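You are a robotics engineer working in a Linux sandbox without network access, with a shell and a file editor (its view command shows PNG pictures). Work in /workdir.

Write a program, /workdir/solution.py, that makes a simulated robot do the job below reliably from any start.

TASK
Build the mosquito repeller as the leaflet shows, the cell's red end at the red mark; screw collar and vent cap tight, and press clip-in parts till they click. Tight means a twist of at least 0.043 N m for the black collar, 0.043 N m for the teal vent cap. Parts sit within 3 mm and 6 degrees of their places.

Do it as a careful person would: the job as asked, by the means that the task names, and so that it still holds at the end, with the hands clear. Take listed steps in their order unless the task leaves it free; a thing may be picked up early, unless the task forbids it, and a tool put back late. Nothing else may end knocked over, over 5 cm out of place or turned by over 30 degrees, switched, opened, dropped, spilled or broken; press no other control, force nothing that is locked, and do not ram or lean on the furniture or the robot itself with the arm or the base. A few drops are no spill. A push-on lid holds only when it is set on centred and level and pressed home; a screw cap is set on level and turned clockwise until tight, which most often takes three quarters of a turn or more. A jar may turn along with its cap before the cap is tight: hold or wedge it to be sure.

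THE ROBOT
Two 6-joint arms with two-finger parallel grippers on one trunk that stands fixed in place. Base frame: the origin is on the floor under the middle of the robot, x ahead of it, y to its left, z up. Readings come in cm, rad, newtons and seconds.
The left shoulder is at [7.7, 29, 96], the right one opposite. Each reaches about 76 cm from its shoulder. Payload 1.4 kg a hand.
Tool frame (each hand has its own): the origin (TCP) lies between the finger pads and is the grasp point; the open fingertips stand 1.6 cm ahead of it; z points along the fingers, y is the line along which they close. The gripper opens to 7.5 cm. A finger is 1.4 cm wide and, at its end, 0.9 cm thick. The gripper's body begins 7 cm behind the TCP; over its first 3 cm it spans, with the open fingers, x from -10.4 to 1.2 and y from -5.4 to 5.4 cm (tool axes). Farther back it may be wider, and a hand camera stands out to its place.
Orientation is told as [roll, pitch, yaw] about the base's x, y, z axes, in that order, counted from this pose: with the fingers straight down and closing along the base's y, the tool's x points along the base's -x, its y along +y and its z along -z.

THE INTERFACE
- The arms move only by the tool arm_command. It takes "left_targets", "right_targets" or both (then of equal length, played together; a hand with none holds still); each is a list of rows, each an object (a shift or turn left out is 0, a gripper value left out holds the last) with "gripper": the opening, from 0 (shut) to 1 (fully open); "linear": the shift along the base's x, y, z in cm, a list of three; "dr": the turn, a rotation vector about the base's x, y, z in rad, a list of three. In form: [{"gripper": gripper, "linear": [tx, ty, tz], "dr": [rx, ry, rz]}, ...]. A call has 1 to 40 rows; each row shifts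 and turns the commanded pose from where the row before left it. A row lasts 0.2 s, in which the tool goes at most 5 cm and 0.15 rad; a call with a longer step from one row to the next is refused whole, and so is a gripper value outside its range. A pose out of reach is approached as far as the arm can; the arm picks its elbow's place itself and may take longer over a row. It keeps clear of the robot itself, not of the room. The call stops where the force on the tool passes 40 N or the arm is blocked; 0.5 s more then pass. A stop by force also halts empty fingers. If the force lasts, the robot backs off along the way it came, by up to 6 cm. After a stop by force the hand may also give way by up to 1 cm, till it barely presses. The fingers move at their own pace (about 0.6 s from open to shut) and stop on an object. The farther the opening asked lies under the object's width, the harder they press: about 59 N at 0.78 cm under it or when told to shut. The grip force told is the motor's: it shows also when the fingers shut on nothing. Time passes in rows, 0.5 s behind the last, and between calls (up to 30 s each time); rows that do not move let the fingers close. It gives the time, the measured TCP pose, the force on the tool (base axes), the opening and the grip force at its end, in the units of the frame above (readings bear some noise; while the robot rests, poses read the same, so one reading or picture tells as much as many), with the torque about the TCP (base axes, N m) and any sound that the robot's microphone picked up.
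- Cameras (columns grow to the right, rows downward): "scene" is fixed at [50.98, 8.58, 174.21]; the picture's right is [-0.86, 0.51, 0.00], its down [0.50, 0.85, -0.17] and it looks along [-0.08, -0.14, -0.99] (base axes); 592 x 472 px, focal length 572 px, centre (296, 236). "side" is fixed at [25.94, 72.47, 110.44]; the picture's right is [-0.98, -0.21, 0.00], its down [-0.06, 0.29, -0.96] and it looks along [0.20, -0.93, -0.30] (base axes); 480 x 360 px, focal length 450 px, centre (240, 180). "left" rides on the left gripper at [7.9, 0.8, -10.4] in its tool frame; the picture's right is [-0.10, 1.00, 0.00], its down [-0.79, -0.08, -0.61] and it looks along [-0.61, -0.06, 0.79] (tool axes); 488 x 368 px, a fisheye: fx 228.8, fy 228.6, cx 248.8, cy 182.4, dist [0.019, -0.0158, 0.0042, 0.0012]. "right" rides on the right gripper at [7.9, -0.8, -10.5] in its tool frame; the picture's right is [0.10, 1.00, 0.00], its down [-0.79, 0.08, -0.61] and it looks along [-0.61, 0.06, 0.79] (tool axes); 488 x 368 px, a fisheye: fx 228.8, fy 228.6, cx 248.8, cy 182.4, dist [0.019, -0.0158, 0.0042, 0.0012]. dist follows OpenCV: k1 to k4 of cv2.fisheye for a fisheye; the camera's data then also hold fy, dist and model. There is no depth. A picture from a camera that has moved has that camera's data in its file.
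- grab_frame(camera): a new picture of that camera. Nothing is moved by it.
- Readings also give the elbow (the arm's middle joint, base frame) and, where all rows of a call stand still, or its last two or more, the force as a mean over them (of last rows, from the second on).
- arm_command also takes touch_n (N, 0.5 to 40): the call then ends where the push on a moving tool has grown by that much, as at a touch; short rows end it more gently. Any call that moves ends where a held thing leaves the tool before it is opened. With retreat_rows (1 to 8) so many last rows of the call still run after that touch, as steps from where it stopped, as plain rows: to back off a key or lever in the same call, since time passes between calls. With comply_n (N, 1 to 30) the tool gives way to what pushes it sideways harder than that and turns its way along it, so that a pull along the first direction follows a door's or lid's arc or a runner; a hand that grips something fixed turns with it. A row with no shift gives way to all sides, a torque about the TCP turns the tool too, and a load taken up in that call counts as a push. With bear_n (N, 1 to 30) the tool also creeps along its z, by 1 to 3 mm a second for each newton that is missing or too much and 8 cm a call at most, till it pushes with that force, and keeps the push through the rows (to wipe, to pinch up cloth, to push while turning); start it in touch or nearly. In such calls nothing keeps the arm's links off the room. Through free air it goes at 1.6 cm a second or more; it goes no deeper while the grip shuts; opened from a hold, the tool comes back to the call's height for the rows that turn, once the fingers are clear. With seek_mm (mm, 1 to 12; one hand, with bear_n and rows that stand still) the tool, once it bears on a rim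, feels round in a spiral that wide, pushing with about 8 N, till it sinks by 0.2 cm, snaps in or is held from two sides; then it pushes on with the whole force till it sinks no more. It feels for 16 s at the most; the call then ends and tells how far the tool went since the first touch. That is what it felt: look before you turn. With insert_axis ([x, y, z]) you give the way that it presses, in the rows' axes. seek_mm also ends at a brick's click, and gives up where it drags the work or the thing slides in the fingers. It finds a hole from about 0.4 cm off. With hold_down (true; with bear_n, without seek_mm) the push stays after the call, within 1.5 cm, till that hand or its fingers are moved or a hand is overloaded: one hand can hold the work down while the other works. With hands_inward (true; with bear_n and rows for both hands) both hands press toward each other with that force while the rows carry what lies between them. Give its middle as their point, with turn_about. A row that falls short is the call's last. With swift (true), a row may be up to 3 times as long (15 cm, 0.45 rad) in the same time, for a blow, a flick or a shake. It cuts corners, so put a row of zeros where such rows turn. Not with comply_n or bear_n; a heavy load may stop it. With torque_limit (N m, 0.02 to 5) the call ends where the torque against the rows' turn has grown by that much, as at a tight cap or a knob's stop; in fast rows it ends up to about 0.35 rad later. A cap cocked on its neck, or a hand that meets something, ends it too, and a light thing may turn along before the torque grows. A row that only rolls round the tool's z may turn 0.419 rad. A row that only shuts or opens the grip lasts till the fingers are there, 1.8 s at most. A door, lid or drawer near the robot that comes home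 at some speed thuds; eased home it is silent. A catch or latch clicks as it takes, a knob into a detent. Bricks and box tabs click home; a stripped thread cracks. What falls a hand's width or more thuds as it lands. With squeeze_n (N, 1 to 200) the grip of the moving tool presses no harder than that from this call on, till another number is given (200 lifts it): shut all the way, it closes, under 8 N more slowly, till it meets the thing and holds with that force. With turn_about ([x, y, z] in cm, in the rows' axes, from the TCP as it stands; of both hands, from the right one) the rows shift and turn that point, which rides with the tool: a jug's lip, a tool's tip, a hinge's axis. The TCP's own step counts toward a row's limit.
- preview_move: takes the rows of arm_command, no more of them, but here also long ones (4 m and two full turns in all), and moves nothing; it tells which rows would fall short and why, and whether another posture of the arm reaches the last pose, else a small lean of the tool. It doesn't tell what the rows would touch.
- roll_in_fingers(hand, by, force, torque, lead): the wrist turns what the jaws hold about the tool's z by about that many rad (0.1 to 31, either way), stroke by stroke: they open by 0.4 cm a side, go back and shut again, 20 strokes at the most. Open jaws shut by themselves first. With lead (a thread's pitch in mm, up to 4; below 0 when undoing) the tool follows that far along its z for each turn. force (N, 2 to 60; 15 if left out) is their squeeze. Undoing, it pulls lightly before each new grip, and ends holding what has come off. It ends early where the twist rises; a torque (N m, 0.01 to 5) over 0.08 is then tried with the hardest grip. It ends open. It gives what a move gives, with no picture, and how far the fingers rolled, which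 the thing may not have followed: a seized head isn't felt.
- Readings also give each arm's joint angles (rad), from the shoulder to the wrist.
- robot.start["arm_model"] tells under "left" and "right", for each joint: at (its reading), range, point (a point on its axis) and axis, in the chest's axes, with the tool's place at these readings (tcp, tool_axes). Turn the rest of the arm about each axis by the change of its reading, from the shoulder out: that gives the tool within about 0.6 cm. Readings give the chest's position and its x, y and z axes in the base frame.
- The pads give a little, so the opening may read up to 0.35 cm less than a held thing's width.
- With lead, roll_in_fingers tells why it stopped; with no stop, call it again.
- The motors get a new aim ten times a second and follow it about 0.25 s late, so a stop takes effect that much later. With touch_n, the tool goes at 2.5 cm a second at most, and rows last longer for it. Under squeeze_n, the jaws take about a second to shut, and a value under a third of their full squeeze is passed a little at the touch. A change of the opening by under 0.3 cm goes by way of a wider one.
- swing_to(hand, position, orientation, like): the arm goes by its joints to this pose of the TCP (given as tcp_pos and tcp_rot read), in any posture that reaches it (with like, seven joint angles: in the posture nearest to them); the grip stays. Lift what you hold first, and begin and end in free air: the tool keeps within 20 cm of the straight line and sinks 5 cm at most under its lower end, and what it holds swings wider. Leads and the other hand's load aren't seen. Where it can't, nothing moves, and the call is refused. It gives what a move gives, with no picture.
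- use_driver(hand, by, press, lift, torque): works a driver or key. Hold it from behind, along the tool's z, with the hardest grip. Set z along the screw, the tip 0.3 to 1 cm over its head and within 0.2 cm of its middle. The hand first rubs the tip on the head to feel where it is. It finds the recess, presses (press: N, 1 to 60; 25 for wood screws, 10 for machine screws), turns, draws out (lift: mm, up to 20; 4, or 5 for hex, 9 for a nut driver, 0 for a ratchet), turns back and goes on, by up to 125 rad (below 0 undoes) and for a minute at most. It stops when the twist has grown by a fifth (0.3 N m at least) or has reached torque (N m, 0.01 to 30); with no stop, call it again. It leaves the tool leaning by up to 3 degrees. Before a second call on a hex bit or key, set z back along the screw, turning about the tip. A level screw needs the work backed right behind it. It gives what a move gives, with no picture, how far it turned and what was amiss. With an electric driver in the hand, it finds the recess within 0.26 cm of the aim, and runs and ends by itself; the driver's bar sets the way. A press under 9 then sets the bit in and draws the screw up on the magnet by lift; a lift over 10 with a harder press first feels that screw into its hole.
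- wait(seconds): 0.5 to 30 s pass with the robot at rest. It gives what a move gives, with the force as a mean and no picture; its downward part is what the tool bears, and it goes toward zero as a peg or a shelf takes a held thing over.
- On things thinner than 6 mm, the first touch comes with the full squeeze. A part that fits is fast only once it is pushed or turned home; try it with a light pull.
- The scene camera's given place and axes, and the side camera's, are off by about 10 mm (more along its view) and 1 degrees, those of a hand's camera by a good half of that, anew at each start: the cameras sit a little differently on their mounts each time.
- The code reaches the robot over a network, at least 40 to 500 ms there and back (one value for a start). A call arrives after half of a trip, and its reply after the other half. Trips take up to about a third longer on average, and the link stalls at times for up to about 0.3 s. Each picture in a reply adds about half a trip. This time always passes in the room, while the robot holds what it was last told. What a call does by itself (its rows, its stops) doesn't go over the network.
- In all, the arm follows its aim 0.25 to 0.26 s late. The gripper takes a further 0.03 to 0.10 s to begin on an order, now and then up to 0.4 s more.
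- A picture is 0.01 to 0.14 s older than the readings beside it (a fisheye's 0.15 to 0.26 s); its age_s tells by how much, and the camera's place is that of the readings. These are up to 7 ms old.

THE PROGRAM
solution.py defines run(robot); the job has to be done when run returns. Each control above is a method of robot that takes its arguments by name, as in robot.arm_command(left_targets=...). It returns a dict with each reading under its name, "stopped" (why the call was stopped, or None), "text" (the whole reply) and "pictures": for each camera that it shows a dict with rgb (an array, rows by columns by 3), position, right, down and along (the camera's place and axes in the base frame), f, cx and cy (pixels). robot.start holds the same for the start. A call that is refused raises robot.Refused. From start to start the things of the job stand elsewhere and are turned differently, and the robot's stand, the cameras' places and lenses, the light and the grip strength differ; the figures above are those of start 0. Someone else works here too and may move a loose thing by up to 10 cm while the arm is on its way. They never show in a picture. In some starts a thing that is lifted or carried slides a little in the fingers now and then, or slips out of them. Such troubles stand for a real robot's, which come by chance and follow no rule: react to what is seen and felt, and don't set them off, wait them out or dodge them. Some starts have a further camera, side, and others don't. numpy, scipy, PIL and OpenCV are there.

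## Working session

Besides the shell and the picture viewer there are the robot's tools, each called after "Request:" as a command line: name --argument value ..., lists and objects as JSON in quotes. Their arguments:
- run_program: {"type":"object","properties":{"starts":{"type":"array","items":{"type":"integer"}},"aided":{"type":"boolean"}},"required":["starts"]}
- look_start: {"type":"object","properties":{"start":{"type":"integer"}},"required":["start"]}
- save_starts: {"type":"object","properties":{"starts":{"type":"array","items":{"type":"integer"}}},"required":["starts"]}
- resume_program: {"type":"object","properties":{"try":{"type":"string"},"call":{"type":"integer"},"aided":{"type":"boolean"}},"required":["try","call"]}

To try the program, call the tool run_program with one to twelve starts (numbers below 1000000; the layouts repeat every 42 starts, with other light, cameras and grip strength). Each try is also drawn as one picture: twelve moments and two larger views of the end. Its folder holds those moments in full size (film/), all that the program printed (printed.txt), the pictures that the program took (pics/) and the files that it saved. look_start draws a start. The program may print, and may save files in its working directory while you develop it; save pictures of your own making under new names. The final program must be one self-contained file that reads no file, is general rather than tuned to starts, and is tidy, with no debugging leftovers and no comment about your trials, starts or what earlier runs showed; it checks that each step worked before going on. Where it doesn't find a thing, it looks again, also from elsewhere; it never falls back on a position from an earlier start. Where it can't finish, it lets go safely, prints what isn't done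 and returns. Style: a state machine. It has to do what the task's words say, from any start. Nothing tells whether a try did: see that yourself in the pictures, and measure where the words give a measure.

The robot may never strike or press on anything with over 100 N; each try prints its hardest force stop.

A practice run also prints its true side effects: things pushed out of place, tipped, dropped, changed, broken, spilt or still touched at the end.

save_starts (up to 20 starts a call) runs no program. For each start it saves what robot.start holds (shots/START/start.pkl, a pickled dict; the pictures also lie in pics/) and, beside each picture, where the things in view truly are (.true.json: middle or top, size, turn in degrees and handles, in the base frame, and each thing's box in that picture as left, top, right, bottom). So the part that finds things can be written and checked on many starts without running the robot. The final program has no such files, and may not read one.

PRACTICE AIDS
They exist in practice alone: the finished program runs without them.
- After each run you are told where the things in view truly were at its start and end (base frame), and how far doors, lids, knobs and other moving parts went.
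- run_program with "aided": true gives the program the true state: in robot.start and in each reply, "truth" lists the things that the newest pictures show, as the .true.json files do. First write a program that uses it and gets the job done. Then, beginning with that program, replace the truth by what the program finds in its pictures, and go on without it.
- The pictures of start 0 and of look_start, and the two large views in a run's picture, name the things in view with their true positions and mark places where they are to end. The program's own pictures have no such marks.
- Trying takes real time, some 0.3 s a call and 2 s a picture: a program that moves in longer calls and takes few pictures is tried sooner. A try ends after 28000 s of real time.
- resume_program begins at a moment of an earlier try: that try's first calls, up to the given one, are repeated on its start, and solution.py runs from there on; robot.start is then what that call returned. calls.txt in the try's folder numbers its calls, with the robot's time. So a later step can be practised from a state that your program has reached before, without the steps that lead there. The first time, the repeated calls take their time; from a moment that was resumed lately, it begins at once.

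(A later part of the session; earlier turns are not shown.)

```bash
cd /workdir && wc -l src/*.py && cat src/a_geometry.py src/b_arm.py
```

```text
   121 src/a_geometry.py
   288 src/b_arm.py
   181 src/c_shapes.py
   238 src/d_vision.py
    62 src/e_room.py
   232 src/f_hand.py
    58 src/g_parts.py
   207 src/h_find.py
   249 src/i_plan.py
   180 src/j_bench.py
   394 src/k_job.py
  2210 total
"""Builds the mosquito repeller.

Lengths are in cm and angles in rad; a pose is a 4 x 4 matrix in the base frame.
The hand cameras locate themselves and the parts by fitting edge models, a planner picks
grips (standing parts up or passing them between the hands where needed), and a state
machine takes the parts through the leaflet's steps, checking each before the next.
"""
from copy import copy
from dataclasses import dataclass, field
from itertools import product

import cv2
import numpy as np
from scipy.spatial.transform import Rotation

cv2.setNumThreads(1)

# ---------------------------------------------------------------- geometry

EX, EY, EZ = np.eye(3)
DOWN = np.diag([-1.0, 1.0, -1.0])
TABLE = 75.0
QUARTER = np.pi / 2
norm = np.linalg.norm


def dot(a, b):
    return a[..., 0] * b[..., 0] + a[..., 1] * b[..., 1] + a[..., 2] * b[..., 2]


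def unit(v):
    v = np.asarray(v, float)
    return v / (np.sqrt(np.einsum("...i,...i", v, v))[..., None] + 1e-12)


def cross(a, b):
    return np.stack([a[..., i] * b[..., j] - a[..., j] * b[..., i] for i, j in ((1, 2), (2, 0), (0, 1))], -1)


def rotation(vector):
    return cv2.Rodrigues(np.asarray(vector, float))[0]


def rotation_vector(R):
    return Rotation.from_matrix(R).as_rotvec()


def about(axis, angle):
    """Rotation matrices about a coordinate axis (0, 1, 2), for any array of angles."""
    angle = np.asarray(angle, float)
    i, j = (axis + 1) % 3, (axis + 2) % 3
    R = np.zeros(angle.shape + (3, 3))
    R[..., axis, axis] = 1
    R[..., i, i] = R[..., j, j] = np.cos(angle)
    R[..., j, i] = np.sin(angle)
    R[..., i, j] = -np.sin(angle)
    return R


def pose(R=np.eye(3), t=(0, 0, 0)):
    R, t = np.asarray(R, float), np.asarray(t, float)
    T = np.zeros(np.broadcast_shapes(R.shape[:-2], t.shape[:-1]) + (4, 4))
    T[..., :3, :3], T[..., :3, 3], T[..., 3, 3] = R, t, 1
    return T


def inverse(T):
    R = np.swapaxes(T[..., :3, :3], -1, -2)
    return pose(R, -(R @ T[..., :3, 3:])[..., 0])


def apply(T, X):
    return np.asarray(X, float) @ T[:3, :3].T + T[:3, 3]


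def shifted(T, d):
    T = T.copy()
    T[..., :3, 3] += d
    return T


def nudged(T, d):
    """T shifted by d[:3] and turned about its own origin by d[3:]."""
    return pose(rotation(d[3:]) @ T[:3, :3], T[:3, 3] + d[:3])


def gap(A, B):
    """The nudge that takes B to A."""
    return np.r_[A[:3, 3] - B[:3, 3], rotation_vector(A[:3, :3] @ B[:3, :3].T)]


def turn_onto(a, b):
    """The shortest rotation that takes direction a to direction b."""
    axis = cross(a, b)
    if norm(axis) < 1e-6:
        axis = cross(a, EX if abs(a[0]) < 0.9 else EY) * 1e-6
    return rotation(unit(axis * 1e6) * np.arctan2(norm(cross(a, b)), a @ b))


def angle_between(a, b):
    return np.arccos(np.clip(dot(a, b), -1, 1))


def wrap(angle, period=2 * np.pi):
    return (angle + period / 2) % period - period / 2


def lever(offset):
    """Turns a nudge about one point into the same motion about a point offset from it."""
    L = np.eye(6)
    L[:3, 3:] = cross(np.eye(3), np.asarray(offset, float)).T
    return L


def spread(*sigmas):
    return np.diag(np.square(sigmas).astype(float))


class Trouble(Exception):
    """A step did not work out; the state machine decides what to try next."""


# ---------------------------------------------------------------- the arms

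class Chain:
    """Closed-form kinematics. Joints: azimuth, shoulder, elbow, wrist pitch, wrist lean, roll."""

    REAL = [0, 1, 3, 4, 5, 6]
    ZERO = np.array([0, 0, 1, 1, 1, 0]) * np.pi / 2
    LEAST_ELBOW = -1.05

    def __init__(self, model, chest):
        point = np.array(model["point"])[self.REAL] + chest
        axis = np.array(model["axis"])[self.REAL]
        mirror = np.sign(axis[0, 2])
        self.sign = np.array([mirror, 1, 1, 1, -mirror, -mirror])
        u = self.joints(model["at"])
        self.low, self.high = np.sort(self.joints(np.array(model["range"]).T), axis=0)
        self.low[2] = max(self.low[2], self.LEAST_ELBOW)
        self.base = point[0] * [1, 1, 0]
        wrist = point[5] + axis[5] * ((point[4] - point[5]) @ axis[5])
        links = np.diff([self.base, point[1], point[2], point[3], wrist], axis=0) @ about(2, u[0])
        pitches = np.r_[0, np.cumsum(u[1:4])]
        self.links = np.array([about(1, -a) @ v * [1, 0, 1] for a, v in zip(pitches, links)])
        self.hand = np.array(model["tool_axes"]) @ (model["tcp"] + chest - wrist) * [1, 0, 1]

    def joints(self, reading):
        return (np.asarray(reading)[..., self.REAL] - self.ZERO) * self.sign

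    def frames(self, u):
        yaw = about(2, u[..., 0])
        pitches = np.cumsum(u[..., 1:4], -1)
        turns = [yaw] + [yaw @ about(1, pitches[..., k]) for k in range(3)]
        points = [self.base + 0 * yaw[..., 0]]
        for R, link in zip(turns, self.links):
            points.append(points[-1] + R @ link)
        R = turns[3] @ about(0, u[..., 4]) @ about(2, u[..., 5]) @ DOWN
        axes = [yaw[..., 2]] + [yaw[..., 1]] * 3 + [turns[3][..., 0], -R[..., 2]]
        return pose(R, points[-1] + R @ self.hand), points + points[-1:], axes

    def forward(self, u):
        return self.frames(np.asarray(u))[0]

    def jacobian(self, u, at=None):
        T, points, axes = self.frames(u)
        axes = np.array(axes)
        at = T[:3, 3] if at is None else at
        return np.vstack([cross(axes, at - np.array(points)).T, axes.T])

    def solve(self, T):
        """Joints for tool poses, and how far they stay inside their limits (negative: no)."""
        R = T[..., :3, :3]
        wrist = T[..., :3, 3] - R @ self.hand - self.base
        yaw = np.arctan2(wrist[..., 1], wrist[..., 0])
        M = about(2, -yaw) @ R @ DOWN
        lean = -np.arcsin(np.clip(M[..., 1, 2], -1, 1))
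        pitch = np.arctan2(M[..., 0, 2], M[..., 2, 2])
        roll = np.arctan2(M[..., 1, 0], M[..., 1, 1])
        last = about(1, pitch) @ self.links[3] + self.links[0]
        r = np.hypot(wrist[..., 0], wrist[..., 1]) - last[..., 0]
        z = wrist[..., 2] - last[..., 2]
        d, (a, b) = np.hypot(r, z), norm(self.links[1:3], axis=1)
        bends = np.arctan2(self.links[1:3, 0], self.links[1:3, 2])
        inner = lambda a, b: np.arccos(np.clip((a * a + d * d - b * b) / (2 * a * d), -1, 1))
        upper = np.arctan2(r, z) - inner(a, b) - bends[0]
        fore = np.arctan2(r, z) + inner(b, a) - bends[1]
        u = np.stack([yaw, upper, fore - upper, pitch - fore, lean, roll], -1)
        return u, np.minimum(u - self.low, self.high - u).min(-1)


class Calibration:
    """Kalman filter on how the true arm differs from its readings.

    State: joint offsets, play, sag under weight, a shift of the base, and a local
    remainder that is forgotten as the arm moves on.
    """

    PLAY = np.array([0.003, 0.001, 0.001, 0.002, 0.003, 0.0045])
    LOCAL = np.array([0.003, 0.003, 0.004, 0.005, 0.004, 0.005])

    def __init__(self, chain):
        self.chain = chain
        self.x = np.r_[np.zeros(6), self.PLAY, np.zeros(12)]
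        self.P = spread(*[0.03] * 6, *[0.0012] * 6, *[0.015] * 3, 2.5, 2.5, 0.5, *self.LOCAL)
        self.side = np.zeros(6)

    def follow(self, step):
        self.side = np.clip(self.side + step / (self.PLAY + 0.001), -1, 1)
        keep = np.exp(-np.abs(step[:5]).sum() / 0.8 - abs(step[5]) / 2)
        scale = np.r_[np.ones(18), [keep] * 6]
        self.x *= scale
        self.P *= np.outer(scale, scale)
        self.P[18:, 18:] += spread(*self.LOCAL) * (1 - keep ** 2) + 0.0002 ** 2 * np.eye(6)

    def terms(self, u, side=None):
        """The matrix that takes the state to joint errors."""
        T, points, axes = self.chain.frames(u)
        sag = np.zeros((6, 3))
        weight = 0.7 * points[4] + 0.3 * T[:3, 3]
        for k in range(3):
            sag[k + 1, k] = cross(weight - points[k + 1], -EZ) @ axes[k + 1] / 30
        side = self.side if side is None else side
        return np.hstack([np.eye(6), -np.diag(side), sag, np.zeros((6, 3)), np.eye(6)])

    def true_pose(self, u, side=None):
        return shifted(self.chain.forward(u + self.terms(u, side) @ self.x), self.x[15:18])

    def sensitivity(self, u, at):
        F = self.chain.jacobian(u, at) @ self.terms(u)
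        F[:3, 15:18] = np.eye(3)
        return F

    def joints_for(self, T, side=None):
        """The readings at which the tool truly has pose T."""
        u, _ = self.chain.solve(shifted(T, -self.x[15:18]))
        return u - self.terms(u - self.terms(u, side) @ self.x, side) @ self.x

    def solve(self, T):
        """Approximate readings and margins to the limits for many true poses."""
        u, _ = self.chain.solve(shifted(T, -self.x[15:18]))
        u = u - self.x[:6]
        return u, np.minimum(u - self.chain.low, self.chain.high - u).min(-1)

    def learn(self, F, prior, change, posterior):
        gain = self.P @ F.T @ np.linalg.inv(prior)
        self.x += gain @ change
        self.P -= gain @ (prior - posterior) @ gain.T


class Arm:
    """Moves one arm in joint space, leading each joint by its friction."""

    OPEN = 7.5
    LEVER = np.array([40, 35, 35, 24, 17, 6.0])
    FRICTION = np.array([[-5, -24, -14, -11, -10, -10], [5, 19, 11, 10, 10, 10]]) / 1000
    PULSES = (0.5, 1, 0.4, 1, 0.4, 1, 0.3, 0)
    IDLE_TWIST = 0.07       # what friction shows as while the hand turns freely (N m)
    STIFFNESS = np.array([80, 80, 80, 10, 10, 10.0])

    def __init__(self, robot, name):
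        self.robot, self.name = robot, name
        self.chain = Chain(robot.start["arm_model"][name], np.array(robot.start["chest position"]))
        self.cal = Calibration(self.chain)
        self.friction = self.FRICTION.copy()
        self.u, self.heard = None, ""
        self.read(robot.start)
        self.aim = self.u.copy()
        self.commanded = self.chain.forward(self.aim)

    def read(self, reply):
        self.reading = list(reply[self.name + "_joint angles"])
        u = self.chain.joints(self.reading)
        told = pose(Rotation.from_euler("xyz", reply[self.name + "_tcp_rot"]).as_matrix() @ DOWN, reply[self.name + "_tcp_pos"])
        weights = np.repeat([0.08, 1.3], 3)
        J = weights[:, None] * self.chain.jacobian(u)
        self.observe(u + np.linalg.solve(J.T @ J + np.eye(6), J.T @ (weights * gap(told, self.chain.forward(u)))))
        self.width = reply[self.name + "_gripper_width"]
        self.twist = reply[self.name + "_ft_torque"][2]
        self.heard += " ".join(line for line in reply["text"].splitlines() if line.startswith("heard"))

    def observe(self, u):
        if self.u is not None:
            self.cal.follow(u - self.u)
        self.u = u

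    @property
    def tool(self):
        return self.cal.true_pose(self.u)

    def send(self, aims, opening=None, **options):
        """Runs one row for each joint aim, adding rows wherever a step would be too long."""
        rows, last = [], self.commanded
        for aim in aims:
            aim = np.clip(aim, self.chain.low - [0, 0, 0.2, 0, 0, 0] + 0.005, self.chain.high - 0.005)
            d = gap(self.chain.forward(aim), last)
            n = int(max(norm(d[:3]) / 4.9, norm(d[3:]) / 0.147)) + 1
            rows += [d / n] * n
            last, self.aim = nudged(last, d), aim
        while rows:
            batch, rows = rows[:40], rows[40:]
            targets = [{"linear": d[:3].tolist(), "dr": d[3:].tolist()} for d in batch]
            if opening is not None:
                targets[0]["gripper"] = float(np.clip(opening / self.OPEN, 0, 1))
            reply = self.robot.arm_command(**{self.name + "_targets": targets}, **options)
            self.read(reply)
            if reply["stopped"] or "out of reach" in reply["text"]:
                self.resync()
                raise Trouble(f"the {self.name} arm did not get through: {reply['stopped'] or 'out of reach'}")
        self.commanded = last

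    def resync(self):
        """Stops and the robot's own routines shift the commanded pose; this sets it to where the arm stands."""
        self.aim = self.u.copy()
        self.commanded = T = self.chain.forward(self.aim)
        try:
            self.read(self.robot.swing_to(hand=self.name, position=T[:3, 3].tolist(), like=self.reading,
                                          orientation=Rotation.from_matrix(T[:3, :3] @ DOWN).as_euler("xyz").tolist()))
        except self.robot.Refused:
            pass

    def lead(self, heading):
        """How far the aim must be from a joint for it to slide (heading 1 or -1) or to rest (0)."""
        return self.friction.mean(0) + heading * np.ptp(self.friction, axis=0) / 2

    def heading(self, step):
        return np.sign(step) * (np.abs(step) * self.LEVER > 0.012)

    def adapt(self, goal, heading, gain):
        """A joint that fell short or went too far gets more or less lead the next time."""
        change = gain * np.clip(goal - self.u, -0.006, 0.006)
        self.friction += change * np.array([heading < 0, heading > 0])
        self.friction = np.clip(self.friction, *np.sort([0.35 * self.FRICTION, 1.9 * self.FRICTION], axis=0))

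    def follow(self, path, opening=None, free=True, ease=True):
        """Passes through joint waypoints, one to a row; at the last it eases off or keeps up its pull."""
        headings = self.heading(np.diff([self.u, *path], axis=0))
        aims = [u + self.lead(heading) for u, heading in zip(path, headings)]
        moved = np.abs(path[-1] - self.u) > 0.01
        self.send([*aims, aims[-1], *[aims[-1], path[-1] + self.lead(0.3 * headings[-1])] * ease], opening)
        self.adapt(path[-1], headings[-1] * moved, 0.3 * free)

    def nudge(self, step, free=True):
        """A small step. Short pulses beyond the friction move a joint more evenly than a steady pull."""
        heading = self.heading(step)
        goal = self.u + step * np.abs(heading)
        self.send([goal + self.lead(share * heading) + 0.002 * share * heading for share in self.PULSES])
        self.adapt(goal, heading, 0.4 * free)

    def with_play(self, step):
        """The step in the readings that gives this true step."""
        side = np.clip(self.cal.side + step / (self.cal.PLAY + 0.001), -1, 1)
        return step + 0.7 * (side - self.cal.side) * self.cal.x[6:12]

    def slopes(self, point):
        """How a point of the tool moves, and the tool turns, with each joint."""
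        return self.chain.jacobian(self.u, apply(self.chain.forward(self.u), point))

    def settle(self, T, point=(0, 0, 0), within=0.05, height=0.1, tilt=0.012, tries=6, above=None):
        """Servoes the tool to pose T, judged at a point of the tool. The wrist does the last bit.

        With `above`, the tool stays that much higher, at the place from which a dip leads to T.
        Returns how far the point had to go.
        """
        start = apply(self.tool, point)
        for _ in range(tries):
            J = self.slopes(point)
            miss = np.r_[apply(T, point) - apply(self.tool, point), gap(T, self.tool)[3:]]
            aside = np.eye(6)[:2]
            if above is not None:
                aside[:, 2] = -J[:2, 1] / J[2, 1]
                miss[:3] += above * J[:3, 1] / J[2, 1]
            if norm(aside @ miss) < within and abs(miss[2]) < height and norm(miss[3:]) < tilt:
                break
            step = np.r_[0, 0, 0, np.linalg.solve(aside @ J[:, 3:5], aside @ miss), 0]
            left = miss - J @ step
            by_wrist = abs(left[2]) < height and norm(left[3:]) < tilt
            self.nudge(self.with_play(step if by_wrist else np.linalg.solve(J, miss)))
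        return norm(apply(self.tool, point) - start)

    def dip(self, depth, point):
        """Sinks by the shoulder alone: on a slant, but along a line that friction can't bend."""
        step = -depth / self.slopes(point)[2, 1] * np.eye(6)[1]
        self.send([self.u + share * step + self.lead(self.heading(step)) for share in (0.25, 0.5, 0.75, 1, 1)])

    def push(self, force, point):
        """Bears down with a point of the tool (N)."""
        J = self.slopes(point)
        load = J[2] * -force / 100 / self.STIFFNESS
        lead = self.lead(self.heading(np.linalg.solve(J, -np.eye(6)[2])) * [0, 1, 1, 0, 0, 0])
        held = self.aim - self.u
        self.send([self.u + held + share * (lead + load - held) for share in (0.25, 0.5, 0.75, 1, 1, 1)])

    def relax(self):
        self.send([self.u + self.lead(0)] * 2)

    def routine(self, control, **arguments):
        """Runs one of the robot's own routines and takes the arm back afterwards."""
        reply = control(**arguments)
        self.read(reply)
        self.resync()
        return reply

    def seek(self, force):
        self.routine(self.robot.arm_command, **{self.name + "_targets": [{}, {}]},
                     bear_n=force, seek_mm=6, insert_axis=[0, 0, -1])

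    def grip(self, opening, **options):
        self.send([self.aim], opening, **options)
```

```bash
cd /workdir && cat src/c_shapes.py src/d_vision.py
```

```text
# ---------------------------------------------------------------- shapes

CREASE, ROUNDED, SIDE, MARK, DARK, LIGHT, COLD = range(7)
WOOD, SLATE, WHITE, BLACK, TEAL, GREEN, LIME, RED, AMBER, BROWN, BEIGE = range(11)
UNKNOWN = -1


class Shape:
    """A model made of boxes and drums: edges to fit, solids that hide, and coloured skin."""

    def __init__(self, colour, step):
        self.colour, self.step = colour, step
        self.edges, self.skin = np.zeros((0, 17)), np.zeros((0, 8))
        self.solids, self.hulls = [], []

    def spaced(self, length, step):
        n = max(2, round(length / step))
        return (np.arange(n) + 0.5) / n

    def circle(self, radius, step):
        n = max(12, 4 * round(1.57 * radius / step))
        return about(2, (np.arange(n) + 0.5) * 2 * np.pi / n)[..., 0]

    def edge(self, points, along, face_a, face_b, outward, kind, bulge=0.0):
        columns = [np.broadcast_to(v, points.shape) for v in (points, along, face_a, face_b, outward)]
        self.edges = np.vstack([self.edges, np.hstack(columns + [[[kind, bulge]] * len(points)])])

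    def line(self, a, b, *rest):
        self.edge(a + np.outer(self.spaced(norm(b - a), self.step), b - a), unit(b - a), *rest)

    def cover(self, points, normals, area, colour):
        colour = self.colour if colour is None else colour
        rest = [[area / len(points), colour]] * len(points)
        self.skin = np.vstack([self.skin, np.hstack([points, np.broadcast_to(normals, points.shape), rest])])

    def solid(self, normals, offsets, hull):
        self.solids.append((normals, offsets))
        self.hulls.append(hull)
        self.corners = np.vstack(self.hulls)
        self.middle = (self.corners.min(0) + self.corners.max(0)) / 2
        self.radius = norm(self.corners - self.middle, axis=1).max()
        outside = self.skin[:, :3] + 0.02 * self.skin[:, 3:6]
        self.skin = self.skin[~np.any([(outside @ N.T < b).all(1) for N, b in self.solids], 0)]
        return self

    def box(self, low, high, rounding=0.0, colour=None):
        low, high, axes = np.array(low, float), np.array(high, float), np.eye(3)
        centre, half = (low + high) / 2, (high - low) / 2
        inner = axes * (half - rounding)
        for k in range(3):
            i, j = (k + 1) % 3, (k + 2) % 3
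            for a in (-1, 1):
                for b in (-1, 1):
                    middle = centre + a * inner[i] + b * inner[j]
                    self.line(middle - inner[k], middle + inner[k], a * axes[i], b * axes[j],
                              unit(a * axes[i] + b * axes[j]), ROUNDED if rounding else CREASE, rounding)
                s, t = np.meshgrid(*(2 * self.spaced(half[m], self.step) - 1 for m in (i, j)))
                points = centre + a * half[k] * axes[k] + np.outer(s, inner[i]) + np.outer(t, inner[j])
                self.cover(points, a * axes[k], 4 * half[i] * half[j], colour)
        signs = np.array(np.meshgrid(*[(-1, 1)] * 3)).reshape(3, -1).T
        return self.solid(np.vstack([axes, -axes]), np.r_[high, -low] - 0.35 * rounding, centre + signs * half)

    def drum(self, radius, bottom, top, rounding=0.0, ends=(True, True), colour=None):
        rim = self.circle(radius, self.step)
        for z, up, shown in zip((bottom, top), (-1, 1), ends):
            self.line((bottom + rounding) * EZ, (top - rounding * ends[1]) * EZ, EZ, EZ, up * EZ, SIDE, radius)
            if shown:
                self.edge((z - up * rounding) * EZ + (radius - rounding) * rim, cross(EZ, rim), rim, up * EZ,
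                          unit(rim + up * EZ), ROUNDED if rounding else CREASE, rounding)
                rings = radius * self.spaced(radius, 2 * self.step)
                disc = np.vstack([r * self.circle(r, 2 * self.step) for r in rings])
                self.cover(z * EZ + disc, up * EZ, np.pi * radius ** 2, colour)
        rim, levels = self.circle(radius, 2 * self.step), self.spaced(top - bottom, 2 * self.step)
        for level in levels:
            self.cover(radius * rim + (bottom + level * (top - bottom)) * EZ, rim,
                       2 * np.pi * radius * (top - bottom) / len(levels), colour)
        rim = self.circle(1, 0.4)
        return self.solid(np.vstack([rim, EZ, -EZ]), np.r_[[0.98 * radius] * len(rim), top, -bottom] - 0.35 * rounding,
                          np.vstack([radius * rim + z * EZ for z in (bottom, top)]))

    def hole(self, radius, z, x=0.0, y=0.0, up=1, kind=DARK):
        centre, rim = np.array([x, y, z]), self.circle(radius, min(self.step, 0.2))
        if kind is not None:
            self.edge(centre + radius * rim, cross(EZ, rim), up * EZ, up * EZ, rim, kind)
        self.skin[norm(self.skin[:, :3] - centre, axis=1) < radius + 0.05, 7] = UNKNOWN
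        return self

    def patch(self, centre, u, v, kind=None, colour=UNKNOWN):
        """A rectangle with half sides u and v on the face whose normal is u x v."""
        centre, u, v = (np.array(a, float) for a in (centre, u, v))
        normal, offset = unit(cross(u, v)), self.skin[:, :3] - centre
        self.skin = self.skin[(np.abs(offset @ normal) > 0.02) | (np.abs(offset @ u) > u @ u + 0.05)
                              | (np.abs(offset @ v) > v @ v + 0.05)]
        s, t = np.meshgrid(*(1.5 * self.spaced(norm(a), self.step) - 0.75 for a in (u, v)))
        self.cover(centre + np.outer(s, u) + np.outer(t, v), normal, 4 * norm(u) * norm(v), colour)
        for a, b in ((u, v), (v, u), (-u, v), (-v, u)) if kind is not None else ():
            self.line(centre + a - b, centre + a + b, normal, normal, unit(a), kind)
        return self

    def outline(self, eye, stride=1):
        """Edge points as seen from one or many eyes: place, direction, outward side, kind, rim, shown."""
        edges, eye = self.edges[::stride], eye[..., None, :]
        points, along, face_a, face_b, outward = (edges[:, k:k + 3] for k in range(0, 15, 3))
        kind, bulge = edges[:, 15].astype(int), edges[:, 16:]
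        distance = np.sqrt(dot(eye - points, eye - points))[..., None]
        ray = (eye - points) / distance
        a, b = dot(face_a, ray), dot(face_b, ray)
        side = unit(cross(along, ray))
        side *= np.where(kind == SIDE, outward[:, 2], np.sign(dot(side, outward)))[..., None]
        sine = np.minimum(bulge / distance, 0.9)
        rim = (a * b < 0) | (kind == SIDE)
        shown = np.choose(kind, [np.maximum(a, b) > 0.04, rim, rim, a > 0.2, a > 0.2, np.minimum(a, b) > 0.2,
                                 rim | (a == b) & (a > 0.2)])
        points = points + bulge * (side * np.sqrt(1 - sine ** 2) + ray * sine)
        return points, along, side, kind, rim, shown & (np.abs(dot(along, ray)) < 0.97)

    def hides(self, points, eye):
        hidden = np.zeros(len(points), bool)
        for normals, offsets in self.solids:
            rate = (eye - points) @ normals.T + 1e-9
            t = (offsets - 0.03 - points @ normals.T) / rate
            hidden |= np.where(rate < 0, t, 0).max(1) < np.where(rate > 0, t, 1).min(1)
        return hidden


FOOT_TOP, SOCKET_X, BAY_X, LAMP_X = 2.42, -3.56, 2.25, 5.855
PAD_HALF, PAD_TOP = np.array([11.2, 14.5]), 1.4


def pad_shape():
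    """The pad is colder in colour than the wood around it, and lighter on top than at its sides."""
    shape = Shape(SLATE, 0.6).box((*-PAD_HALF, 0), (*PAD_HALF, PAD_TOP))
    rim = shape.edges[shape.edges[:, 5] == 0]
    rim[:, 14], rim[:, 15] = 0, COLD
    top = rim[rim[:, 2] > 1]
    top[:, 15] = LIGHT
    shape.edges = np.vstack([rim, top])
    return shape


def plug_shape(colour, head, stem, neck, top, rounding=0.0):
    return Shape(colour, 0.15).drum(head, neck, top, rounding).drum(stem, 0, neck, rounding, ends=(True, False))


def with_pins(shape, length, places):
    for x, y in places:
        shape.box((x - 0.14, y - 0.14, 0), (x + 0.14, y + 0.14, length), 0.1)
    return shape


SHAPES = {
    "trunk": Shape(BLACK, 20).box((-12, -44, 81), (17, 44, 86.5)),
    "leaflet": Shape(WHITE, 1.5).box((0, -21.5, -0.1), (33, 21.5, 0)),
    "pad": pad_shape(),
    "foot": Shape(WHITE, 0.4).box((-7.6, -5, 0), (7.6, 5, FOOT_TOP), 0.4)
    .box((SOCKET_X - 2.44, -2.13, FOOT_TOP - 0.2), (SOCKET_X + 2.44, 2.13, 3.2), colour=UNKNOWN)
    .patch((SOCKET_X, 0, 3.2), (1.86, 0, 0), (0, 1.57, 0), MARK)
    .patch((BAY_X, 0, FOOT_TOP), (0.96, 0, 0), (0, 3.31, 0), DARK)
    .hole(0.19, FOOT_TOP, BAY_X, 3.91).hole(0.19, FOOT_TOP, BAY_X, -3.91)
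    .hole(0.385, FOOT_TOP, LAMP_X, 2).hole(0.59, FOOT_TOP, LAMP_X, -2),
    "cell": Shape(GREEN, 0.25).drum(0.9, 0, 5.2, ends=(True, False))
    .drum(0.9, 5.2, 6.4, ends=(False, True), colour=RED).hole(0.8, 0, up=-1, kind=None),
    "cover": with_pins(Shape(TEAL, 0.3).box((-1.35, -4.4, 0.55), (1.35, 4.4, 1.9), 0.2)
                       .patch((0, 0, 0.55), (0, 4.15, 0), (1.08, 0, 0), DARK, TEAL), 0.55, [(0, -3.91), (0, 3.91)]),
    "lens": plug_shape(LIME, 0.61, 0.35, 0.62, 1.6),
    "button": plug_shape(AMBER, 0.86, 0.56, 0.62, 1.6),
    "refill": Shape(AMBER, 0.25).box((-1.8, -1.5, 0), (1.8, 1.5, 4.26), 0.46).drum(0.9, 4.2, 5.4).hole(0.567, 5.4)
    .patch((0, -1.5, 2.75), (1.2, 0, 0), (0, 0, 0.95), colour=WHITE),
    "holder": plug_shape(WHITE, 0.83, 0.54, 0.6, 1.4).hole(0.335, 1.4).hole(0.335, 0, up=-1),
    "collar": Shape(BLACK, 0.2).drum(1.29, 0, 2.2).hole(0.48, 2.2, kind=MARK).hole(1.0, 0, up=-1, kind=MARK),
    "wick": Shape(BEIGE, 0.3).drum(0.35, 0, 8.5),
    "shell": Shape(WHITE, 0.3).box((-2.8, -2.5, 0), (2.8, 2.5, 6.83), 0.12).drum(1.98, 6.8, 7.4)
    .hole(1.69, 7.4, kind=MARK).patch((0, -2.5, 2.7), (0.45, 0, 0), (0, 0, 1.2), colour=AMBER)
    .patch((0, 0, 0), (0, 2.2, 0), (2.5, 0, 0), DARK),
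    "ring": with_pins(Shape(BROWN, 0.2).drum(1.42, 0.42, 2.2).hole(0.53, 2.2).hole(0.53, 0.42, up=-1)
                      .patch((1.05, 0, 2.2), (0.3, 0, 0), (0, 0.2, 0), COLD)
                      .patch((-1.05, 0, 2.2), (0.3, 0, 0), (0, 0.2, 0), COLD), 0.42, [(-1, 0), (1, 0)]),
    "cap": Shape(TEAL, 0.25).drum(2.44, 0, 2.4).hole(0.64, 2.4, kind=MARK).hole(2.05, 0, up=-1),
}


# ---------------------------------------------------------------- fitting shapes to pictures

# For each colour: the mean of (log red/green, log blue/green, log brightness), taken relative
# to the pad, and the lower triangle of the root of its covariance.
COLOURS = np.array([
    (0.245, -0.582, 0.018, 0.030, -0.073, 0.062, -0.001, 0.020, 0.266),
    (-0.003, 0.003, -0.036, 0.016, -0.001, 0.015, 0.017, 0.035, 0.181),
    (0.078, -0.112, 0.295, 0.024, -0.023, 0.029, -0.040, 0.166, 0.288),
    (0.071, -0.110, -0.850, 0.059, -0.106, 0.063, 0.004, 0.130, 0.280),
    (-0.612, -0.092, -0.045, 0.130, -0.007, 0.027, 0.061, -0.013, 0.319),
    (-0.445, -0.407, -0.071, 0.070, 0.034, 0.029, -0.014, -0.029, 0.241),
    (-0.589, -0.744, -0.109, 0.138, 0.019, 0.077, -0.065, 0.119, 0.292),
    (0.879, -0.182, -0.171, 0.144, -0.031, 0.041, -0.020, 0.006, 0.244),
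    (0.460, -0.720, -0.250, 0.070, -0.170, 0.117, 0.066, 0.010, 0.361),
    (0.522, -0.227, -0.188, 0.079, -0.054, 0.044, 0.135, -0.024, 0.353),
    (0.133, -0.218, -0.064, 0.028, -0.032, 0.031, 0.116, 0.007, 0.284)], np.float32)


class Thing:
    """A shape with a pose and its covariance. A fitted part rides on its base; a level one rests flat."""

    def __init__(self, name, T, cov=None, base=None, shape=None, level=False):
        self.name, self.local, self.cov, self.base = name, T, cov, base
        self.shape, self.level, self.rating = shape or SHAPES[name], level, 0.0

    @property
    def T(self):
        return self.local if self.base is None else self.base.T @ self.local

    @T.setter
    def T(self, T):
        self.local, self.base = T, None

    @property
    def middle(self):
        return apply(self.T, self.shape.middle)


class View:
    """A picture, with the camera's pose and the pixels that the hand itself covers."""

    def __init__(self, picture, T=None, cov=None):
        self.image = cv2.GaussianBlur(picture["rgb"].astype(np.float32), (0, 0), 0.6)
        self.focal = np.array([picture["f"], picture.get("fy", picture["f"])])
        self.centre = np.array([picture["cx"], picture["cy"]]) - 0.5
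        self.dist = picture["dist"] if picture.get("model") == "fisheye" else None
        u, _, v = np.linalg.svd(np.array([picture["right"], picture["down"], picture["along"]]).T)
        self.T, self.cov = pose(u @ v, picture["position"]) if T is None else T, cov
        self.free = np.pad(np.ones(np.array(self.image.shape[:2]) - 8, np.uint8), 4)
        if self.dist is not None:
            self.free *= cv2.circle(np.zeros_like(self.free), self.centre.astype(int), 238, 1, -1)
        self.white, self.sensitivity, self.maps = np.ones(3), None, {}

    @property
    def eye(self):
        return self.T[:3, 3]

    def moved(self, T):
        view = copy(self)
        view.T = T
        return view

    def project(self, X):
        return self.pixels((np.asarray(X, float) - self.eye) @ self.T[:3, :3])

    def pixels(self, X):
        if self.dist is None:
            return self.centre + self.focal * X[..., :2] / np.maximum(X[..., 2:], 1e-3)
        r = np.hypot(X[..., 0], X[..., 1]) + 1e-9
        angle = np.arctan2(r, X[..., 2])
        s, k = np.minimum(angle * angle, 2.5), self.dist
        angle *= 1 + s * (k[0] + s * (k[1] + s * (k[2] + s * k[3])))
        return self.centre + self.focal * X[..., :2] * (angle / r)[..., None]

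    def sample(self, uv, image=None):
        image = self.image if image is None else image
        flat = np.zeros((-(-uv.size // 1024) * 512 + 512, 2), np.float32)
        flat[:uv.size // 2] = uv.reshape(-1, 2)
        values = cv2.remap(image, flat.reshape(-1, 512, 2), None, cv2.INTER_LINEAR)
        return values.reshape(len(flat), -1)[:uv.size // 2].reshape(uv.shape[:-1] + image.shape[2:])

    def shows(self, uv):
        return self.free[self.cells(uv)] > 0

    def cells(self, uv):
        return tuple(np.clip(uv[..., k] + 0.5, 0, self.free.shape[1 - k] - 1).astype(np.intp) for k in (1, 0))

    def edginess(self, uv, tangent):
        """From -0.3 to 0.7: how clearly an edge runs through these pixels in these directions."""
        if "edges" not in self.maps:
            dx, dy = (cv2.Sobel(self.image, -1, k, 1 - k) / 8 for k in (1, 0))
            channels = []
            for angle in np.arange(6) * np.pi / 6:
                across, along = (((dy * np.cos(a) - dx * np.sin(a)) ** 2).mean(2) for a in np.float32([angle, angle + QUARTER]))
                strength = cv2.dilate(across / (across + 3 * along + 9), np.ones((2, 2)), anchor=(0, 0))
                channels.append((255 * cv2.GaussianBlur(strength, (0, 0), 1.0)).astype(np.uint8))
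            self.maps["edges"] = np.array(channels)
        channel = np.rint(np.arctan2(tangent[..., 1], tangent[..., 0]) * 6 / np.pi).astype(int) % 6
        at = self.cells(uv - 0.5)
        return (self.maps["edges"][(channel, *at)] / 255 - 0.3) * self.free[at]

    def likeness(self, uv, colours):
        """From -0.4 to 0.6: how much more these pixels look like their colours than like any other."""
        if "colours" not in self.maps:
            r, g, b = np.log(self.image * np.float32(75 / self.white) + 12).transpose(2, 0, 1) - np.float32(np.log(87))
            odds = []
            for m0, m1, m2, l00, l10, l11, l20, l21, l22 in COLOURS:
                u = (r - g - m0) / l00
                v = (b - g - m1 - l10 * u) / l11
                w = ((r + g + b) / 3 - m2 - l20 * u - l21 * v) / l22
                odds.append((1 + (u * u + v * v + w * w) / 4) ** -3.5 / (l00 * l11 * l22))
            rest = odds[WOOD] + odds[SLATE] + 0.05 * sum(odds[TEAL:BEIGE]) + 0.01 * odds[WHITE] + 0.03
            self.maps["colours"] = np.array([(255 * p / (p + rest)).astype(np.uint8) for p in odds])
        at = self.cells(uv)
        return (self.maps["colours"][(colours, *at)] / 255 - 0.4) * self.free[at]

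    def without(self, things, border=1):
        """The same view with these things blanked out."""
        view = copy(self)
        view.free = self.free.copy()
        for thing in things:
            X = apply(thing.T, np.vstack([thing.shape.edges[:, :3], thing.shape.corners]))
            X = X[unit(X - self.eye) @ self.T[:3, 2] > 0.2]
            if len(X) > 2:
                hull = cv2.convexHull(np.rint(self.project(X)).astype(np.int32))
                cv2.polylines(cv2.fillConvexPoly(view.free, hull, 0), [hull], True, 0, border)
        return view

    def unhidden(self, X, others):
        clear, rays = np.ones(len(X), bool), unit(X - self.eye)
        for other in others:
            to = other.middle - self.eye
            near = np.flatnonzero(clear & ((rays @ to) ** 2 > to @ to - other.shape.radius ** 2))
            if len(near):
                back = inverse(other.T)
                clear[near] = ~other.shape.hides(apply(back, X[near]), apply(back, self.eye))
        return clear

    def contour(self, thing, scene):
        """Visible edge points of a thing: in space, in the picture, their normals and kinds."""
        T = thing.T
        eye = apply(inverse(T), self.eye)
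        points, along, side, kind, rim, keep = thing.shape.outline(eye)
        X = apply(T, points)
        uv = self.project(X + 0.01 * np.stack([0 * X, along @ T[:3, :3].T, side @ T[:3, :3].T]))
        keep &= self.shows(uv[0])
        keep[keep] = ~thing.shape.hides((points + 0.04 * side * rim[:, None])[keep], eye)
        keep[keep] = self.unhidden(X[keep], [o for o in scene if o.name != thing.name])
        normal = unit(uv[1] - uv[0])[:, ::-1] * [1, -1]
        normal *= np.sign((normal * (uv[2] - uv[0])).sum(1))[:, None]
        return X[keep], uv[0, keep], normal[keep], kind[keep]

    def find_edges(self, uv, normal, kind, reach):
        """How far along each normal the picture's edge lies (px), and how distinct it is."""
        s = np.arange(-reach - 0.5, reach + 0.6, 0.5)
        line = uv[:, None] + s[:, None] * normal[:, None]
        tangent = normal[:, None, ::-1] * [1, -1]
        colours = self.sample(np.stack([line - tangent, line, line + tangent])).mean(0)
        change = colours[:, 2:] - colours[:, :-2]
        light = change.mean(2)
        g = np.sqrt(light ** 2 + 1.5 * ((change - light[..., None]) ** 2).sum(2))
        signed = np.maximum([light, -light, 0.7 * (change[..., 0] - change[..., 2])], 0)
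        g, s = np.choose(kind[:, None], [g, g, g, g, *signed]), s[1:-1]
        peak = (g[:, 1:-1] >= g[:, :-2]) & (g[:, 1:-1] > g[:, 2:])
        j = (peak * np.sqrt(g[:, 1:-1]) * np.exp(-0.5 * (s[1:-1] / (0.6 * reach)) ** 2)).argmax(1)
        i = np.arange(len(g))
        a, b, c = g[i, j], g[i, j + 1], g[i, j + 2]
        offset = s[j + 1] + 0.5 * np.clip(0.5 * (a - c) / np.minimum(a - 2 * b + c, -1e-6), -1, 1)
        return offset, peak[i, j] * b * b / (b * b + 16)

    def slope(self, X, normal):
        """Pixels along each normal for each cm that X moves."""
        uv = self.project(X + 0.01 * np.vstack([np.zeros(3), np.eye(3)])[:, None])
        return ((uv[1:] - uv[0]) * normal).sum(2).T / 0.01

    def skin(self, thing, scene, masked=True):
        """Visible skin points of a thing: pixels, colours and the area of each (px)."""
        skin, eye = thing.shape.skin, apply(inverse(thing.T), self.eye)
        to = eye - skin[:, :3]
        facing = (skin[:, 3:6] * unit(to)).sum(1)
        X = apply(thing.T, skin[:, :3])
        uv = self.project(X)
        keep = (facing > 0.15) & (skin[:, 7] != UNKNOWN) & (self.shows(uv) | (not masked))
        keep[keep] = ~thing.shape.hides(skin[keep, :3] + 0.04 * skin[keep, 3:6], eye)
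        keep[keep] = self.unhidden(X[keep], [o for o in scene if o.name != thing.name])
        area = skin[:, 6] * facing * self.focal.prod() / (to * to).sum(1)
        return uv[keep], skin[keep, 7].astype(int), area[keep]


def best_nudge(view, things, scene, centre, cov):
    """The motion of some things about a centre, as likely as cov tells, that best lays their edges on the picture's."""
    X, uv, normal, _ = (np.concatenate(column) for column in zip(*(view.contour(thing, scene) for thing in things)))
    X, uv, normal = (column[::1 + len(X) // 250] for column in (X, uv, normal))
    slopes, root = np.stack([view.slope(X, axis) for axis in np.eye(2)], 1), np.linalg.cholesky(cov)
    J = np.concatenate([slopes, cross((X - centre)[:, None], slopes)], 2) @ root
    rng, best = np.random.default_rng(0), np.zeros((1, 6))
    for scale in (1.4, 0.6, 0.25):
        tries = np.vstack([best, best[rng.integers(len(best), size=700)] + scale * rng.normal(size=(700, 6))])
        score = view.edginess(uv + np.moveaxis(J @ tries.T, 2, 0), normal[:, ::-1] * [1, -1]).sum(1)
        best = tries[np.argsort(0.1 * (tries ** 2).sum(1) - score)[:20]]
    return root @ best[0]


def adjust(views, things, free, scene, reaches, starts=()):
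    """Moves the free views and things until the things' edges lie on those in the pictures.

    Their covariances serve as priors and are updated. Returns, for each thing, how many
    of its edge points were matched and how many were in view.
    """
    slots = {id(m): np.arange(6) + 6 * k for k, m in enumerate(free)}
    priors = [(m.T, np.linalg.inv(m.cov)) for m in free]
    for m, T in zip(free, starts):
        m.T = T
    for reach in reaches:
        H, b = np.zeros((6 * len(free),) * 2), np.zeros(6 * len(free))
        for m, (T, information) in zip(free, priors):
            H[np.ix_(*[slots[id(m)]] * 2)], b[slots[id(m)]] = information, information @ gap(T, m.T)
        matches = {thing.name: np.zeros(2) for thing in things}
        for view, thing in product(views, things):
            X, uv, normal, kind = view.contour(thing, scene)
            if len(X) < 3:
                continue
            offset, weight = view.find_edges(uv, normal, kind, reach)
            matches[thing.name] += (weight * np.exp(-offset ** 2)).sum(), len(X)
            movers = [(m, sign) for m, sign in ((thing.base or thing, 1), (view, -1)) if id(m) in slots]
            if movers:
                slope = view.slope(X, normal)
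                J = np.hstack([sign * np.c_[slope, cross(X - m.T[:3, 3], slope)] for m, sign in movers])
                weight /= (1 + (offset / (0.25 * reach)) ** 2) * (0.25 * reach) ** 2
                at = np.concatenate([slots[id(m)] for m, _ in movers])
                H[np.ix_(at, at)] += J.T @ (J * weight[:, None])
                b[at] += J.T @ (weight * offset)
        cov = np.linalg.inv(H) if free else None
        for m in free:
            m.T, m.cov = nudged(m.T, cov[slots[id(m)]] @ b), cov[np.ix_(*[slots[id(m)]] * 2)]
    return matches
```

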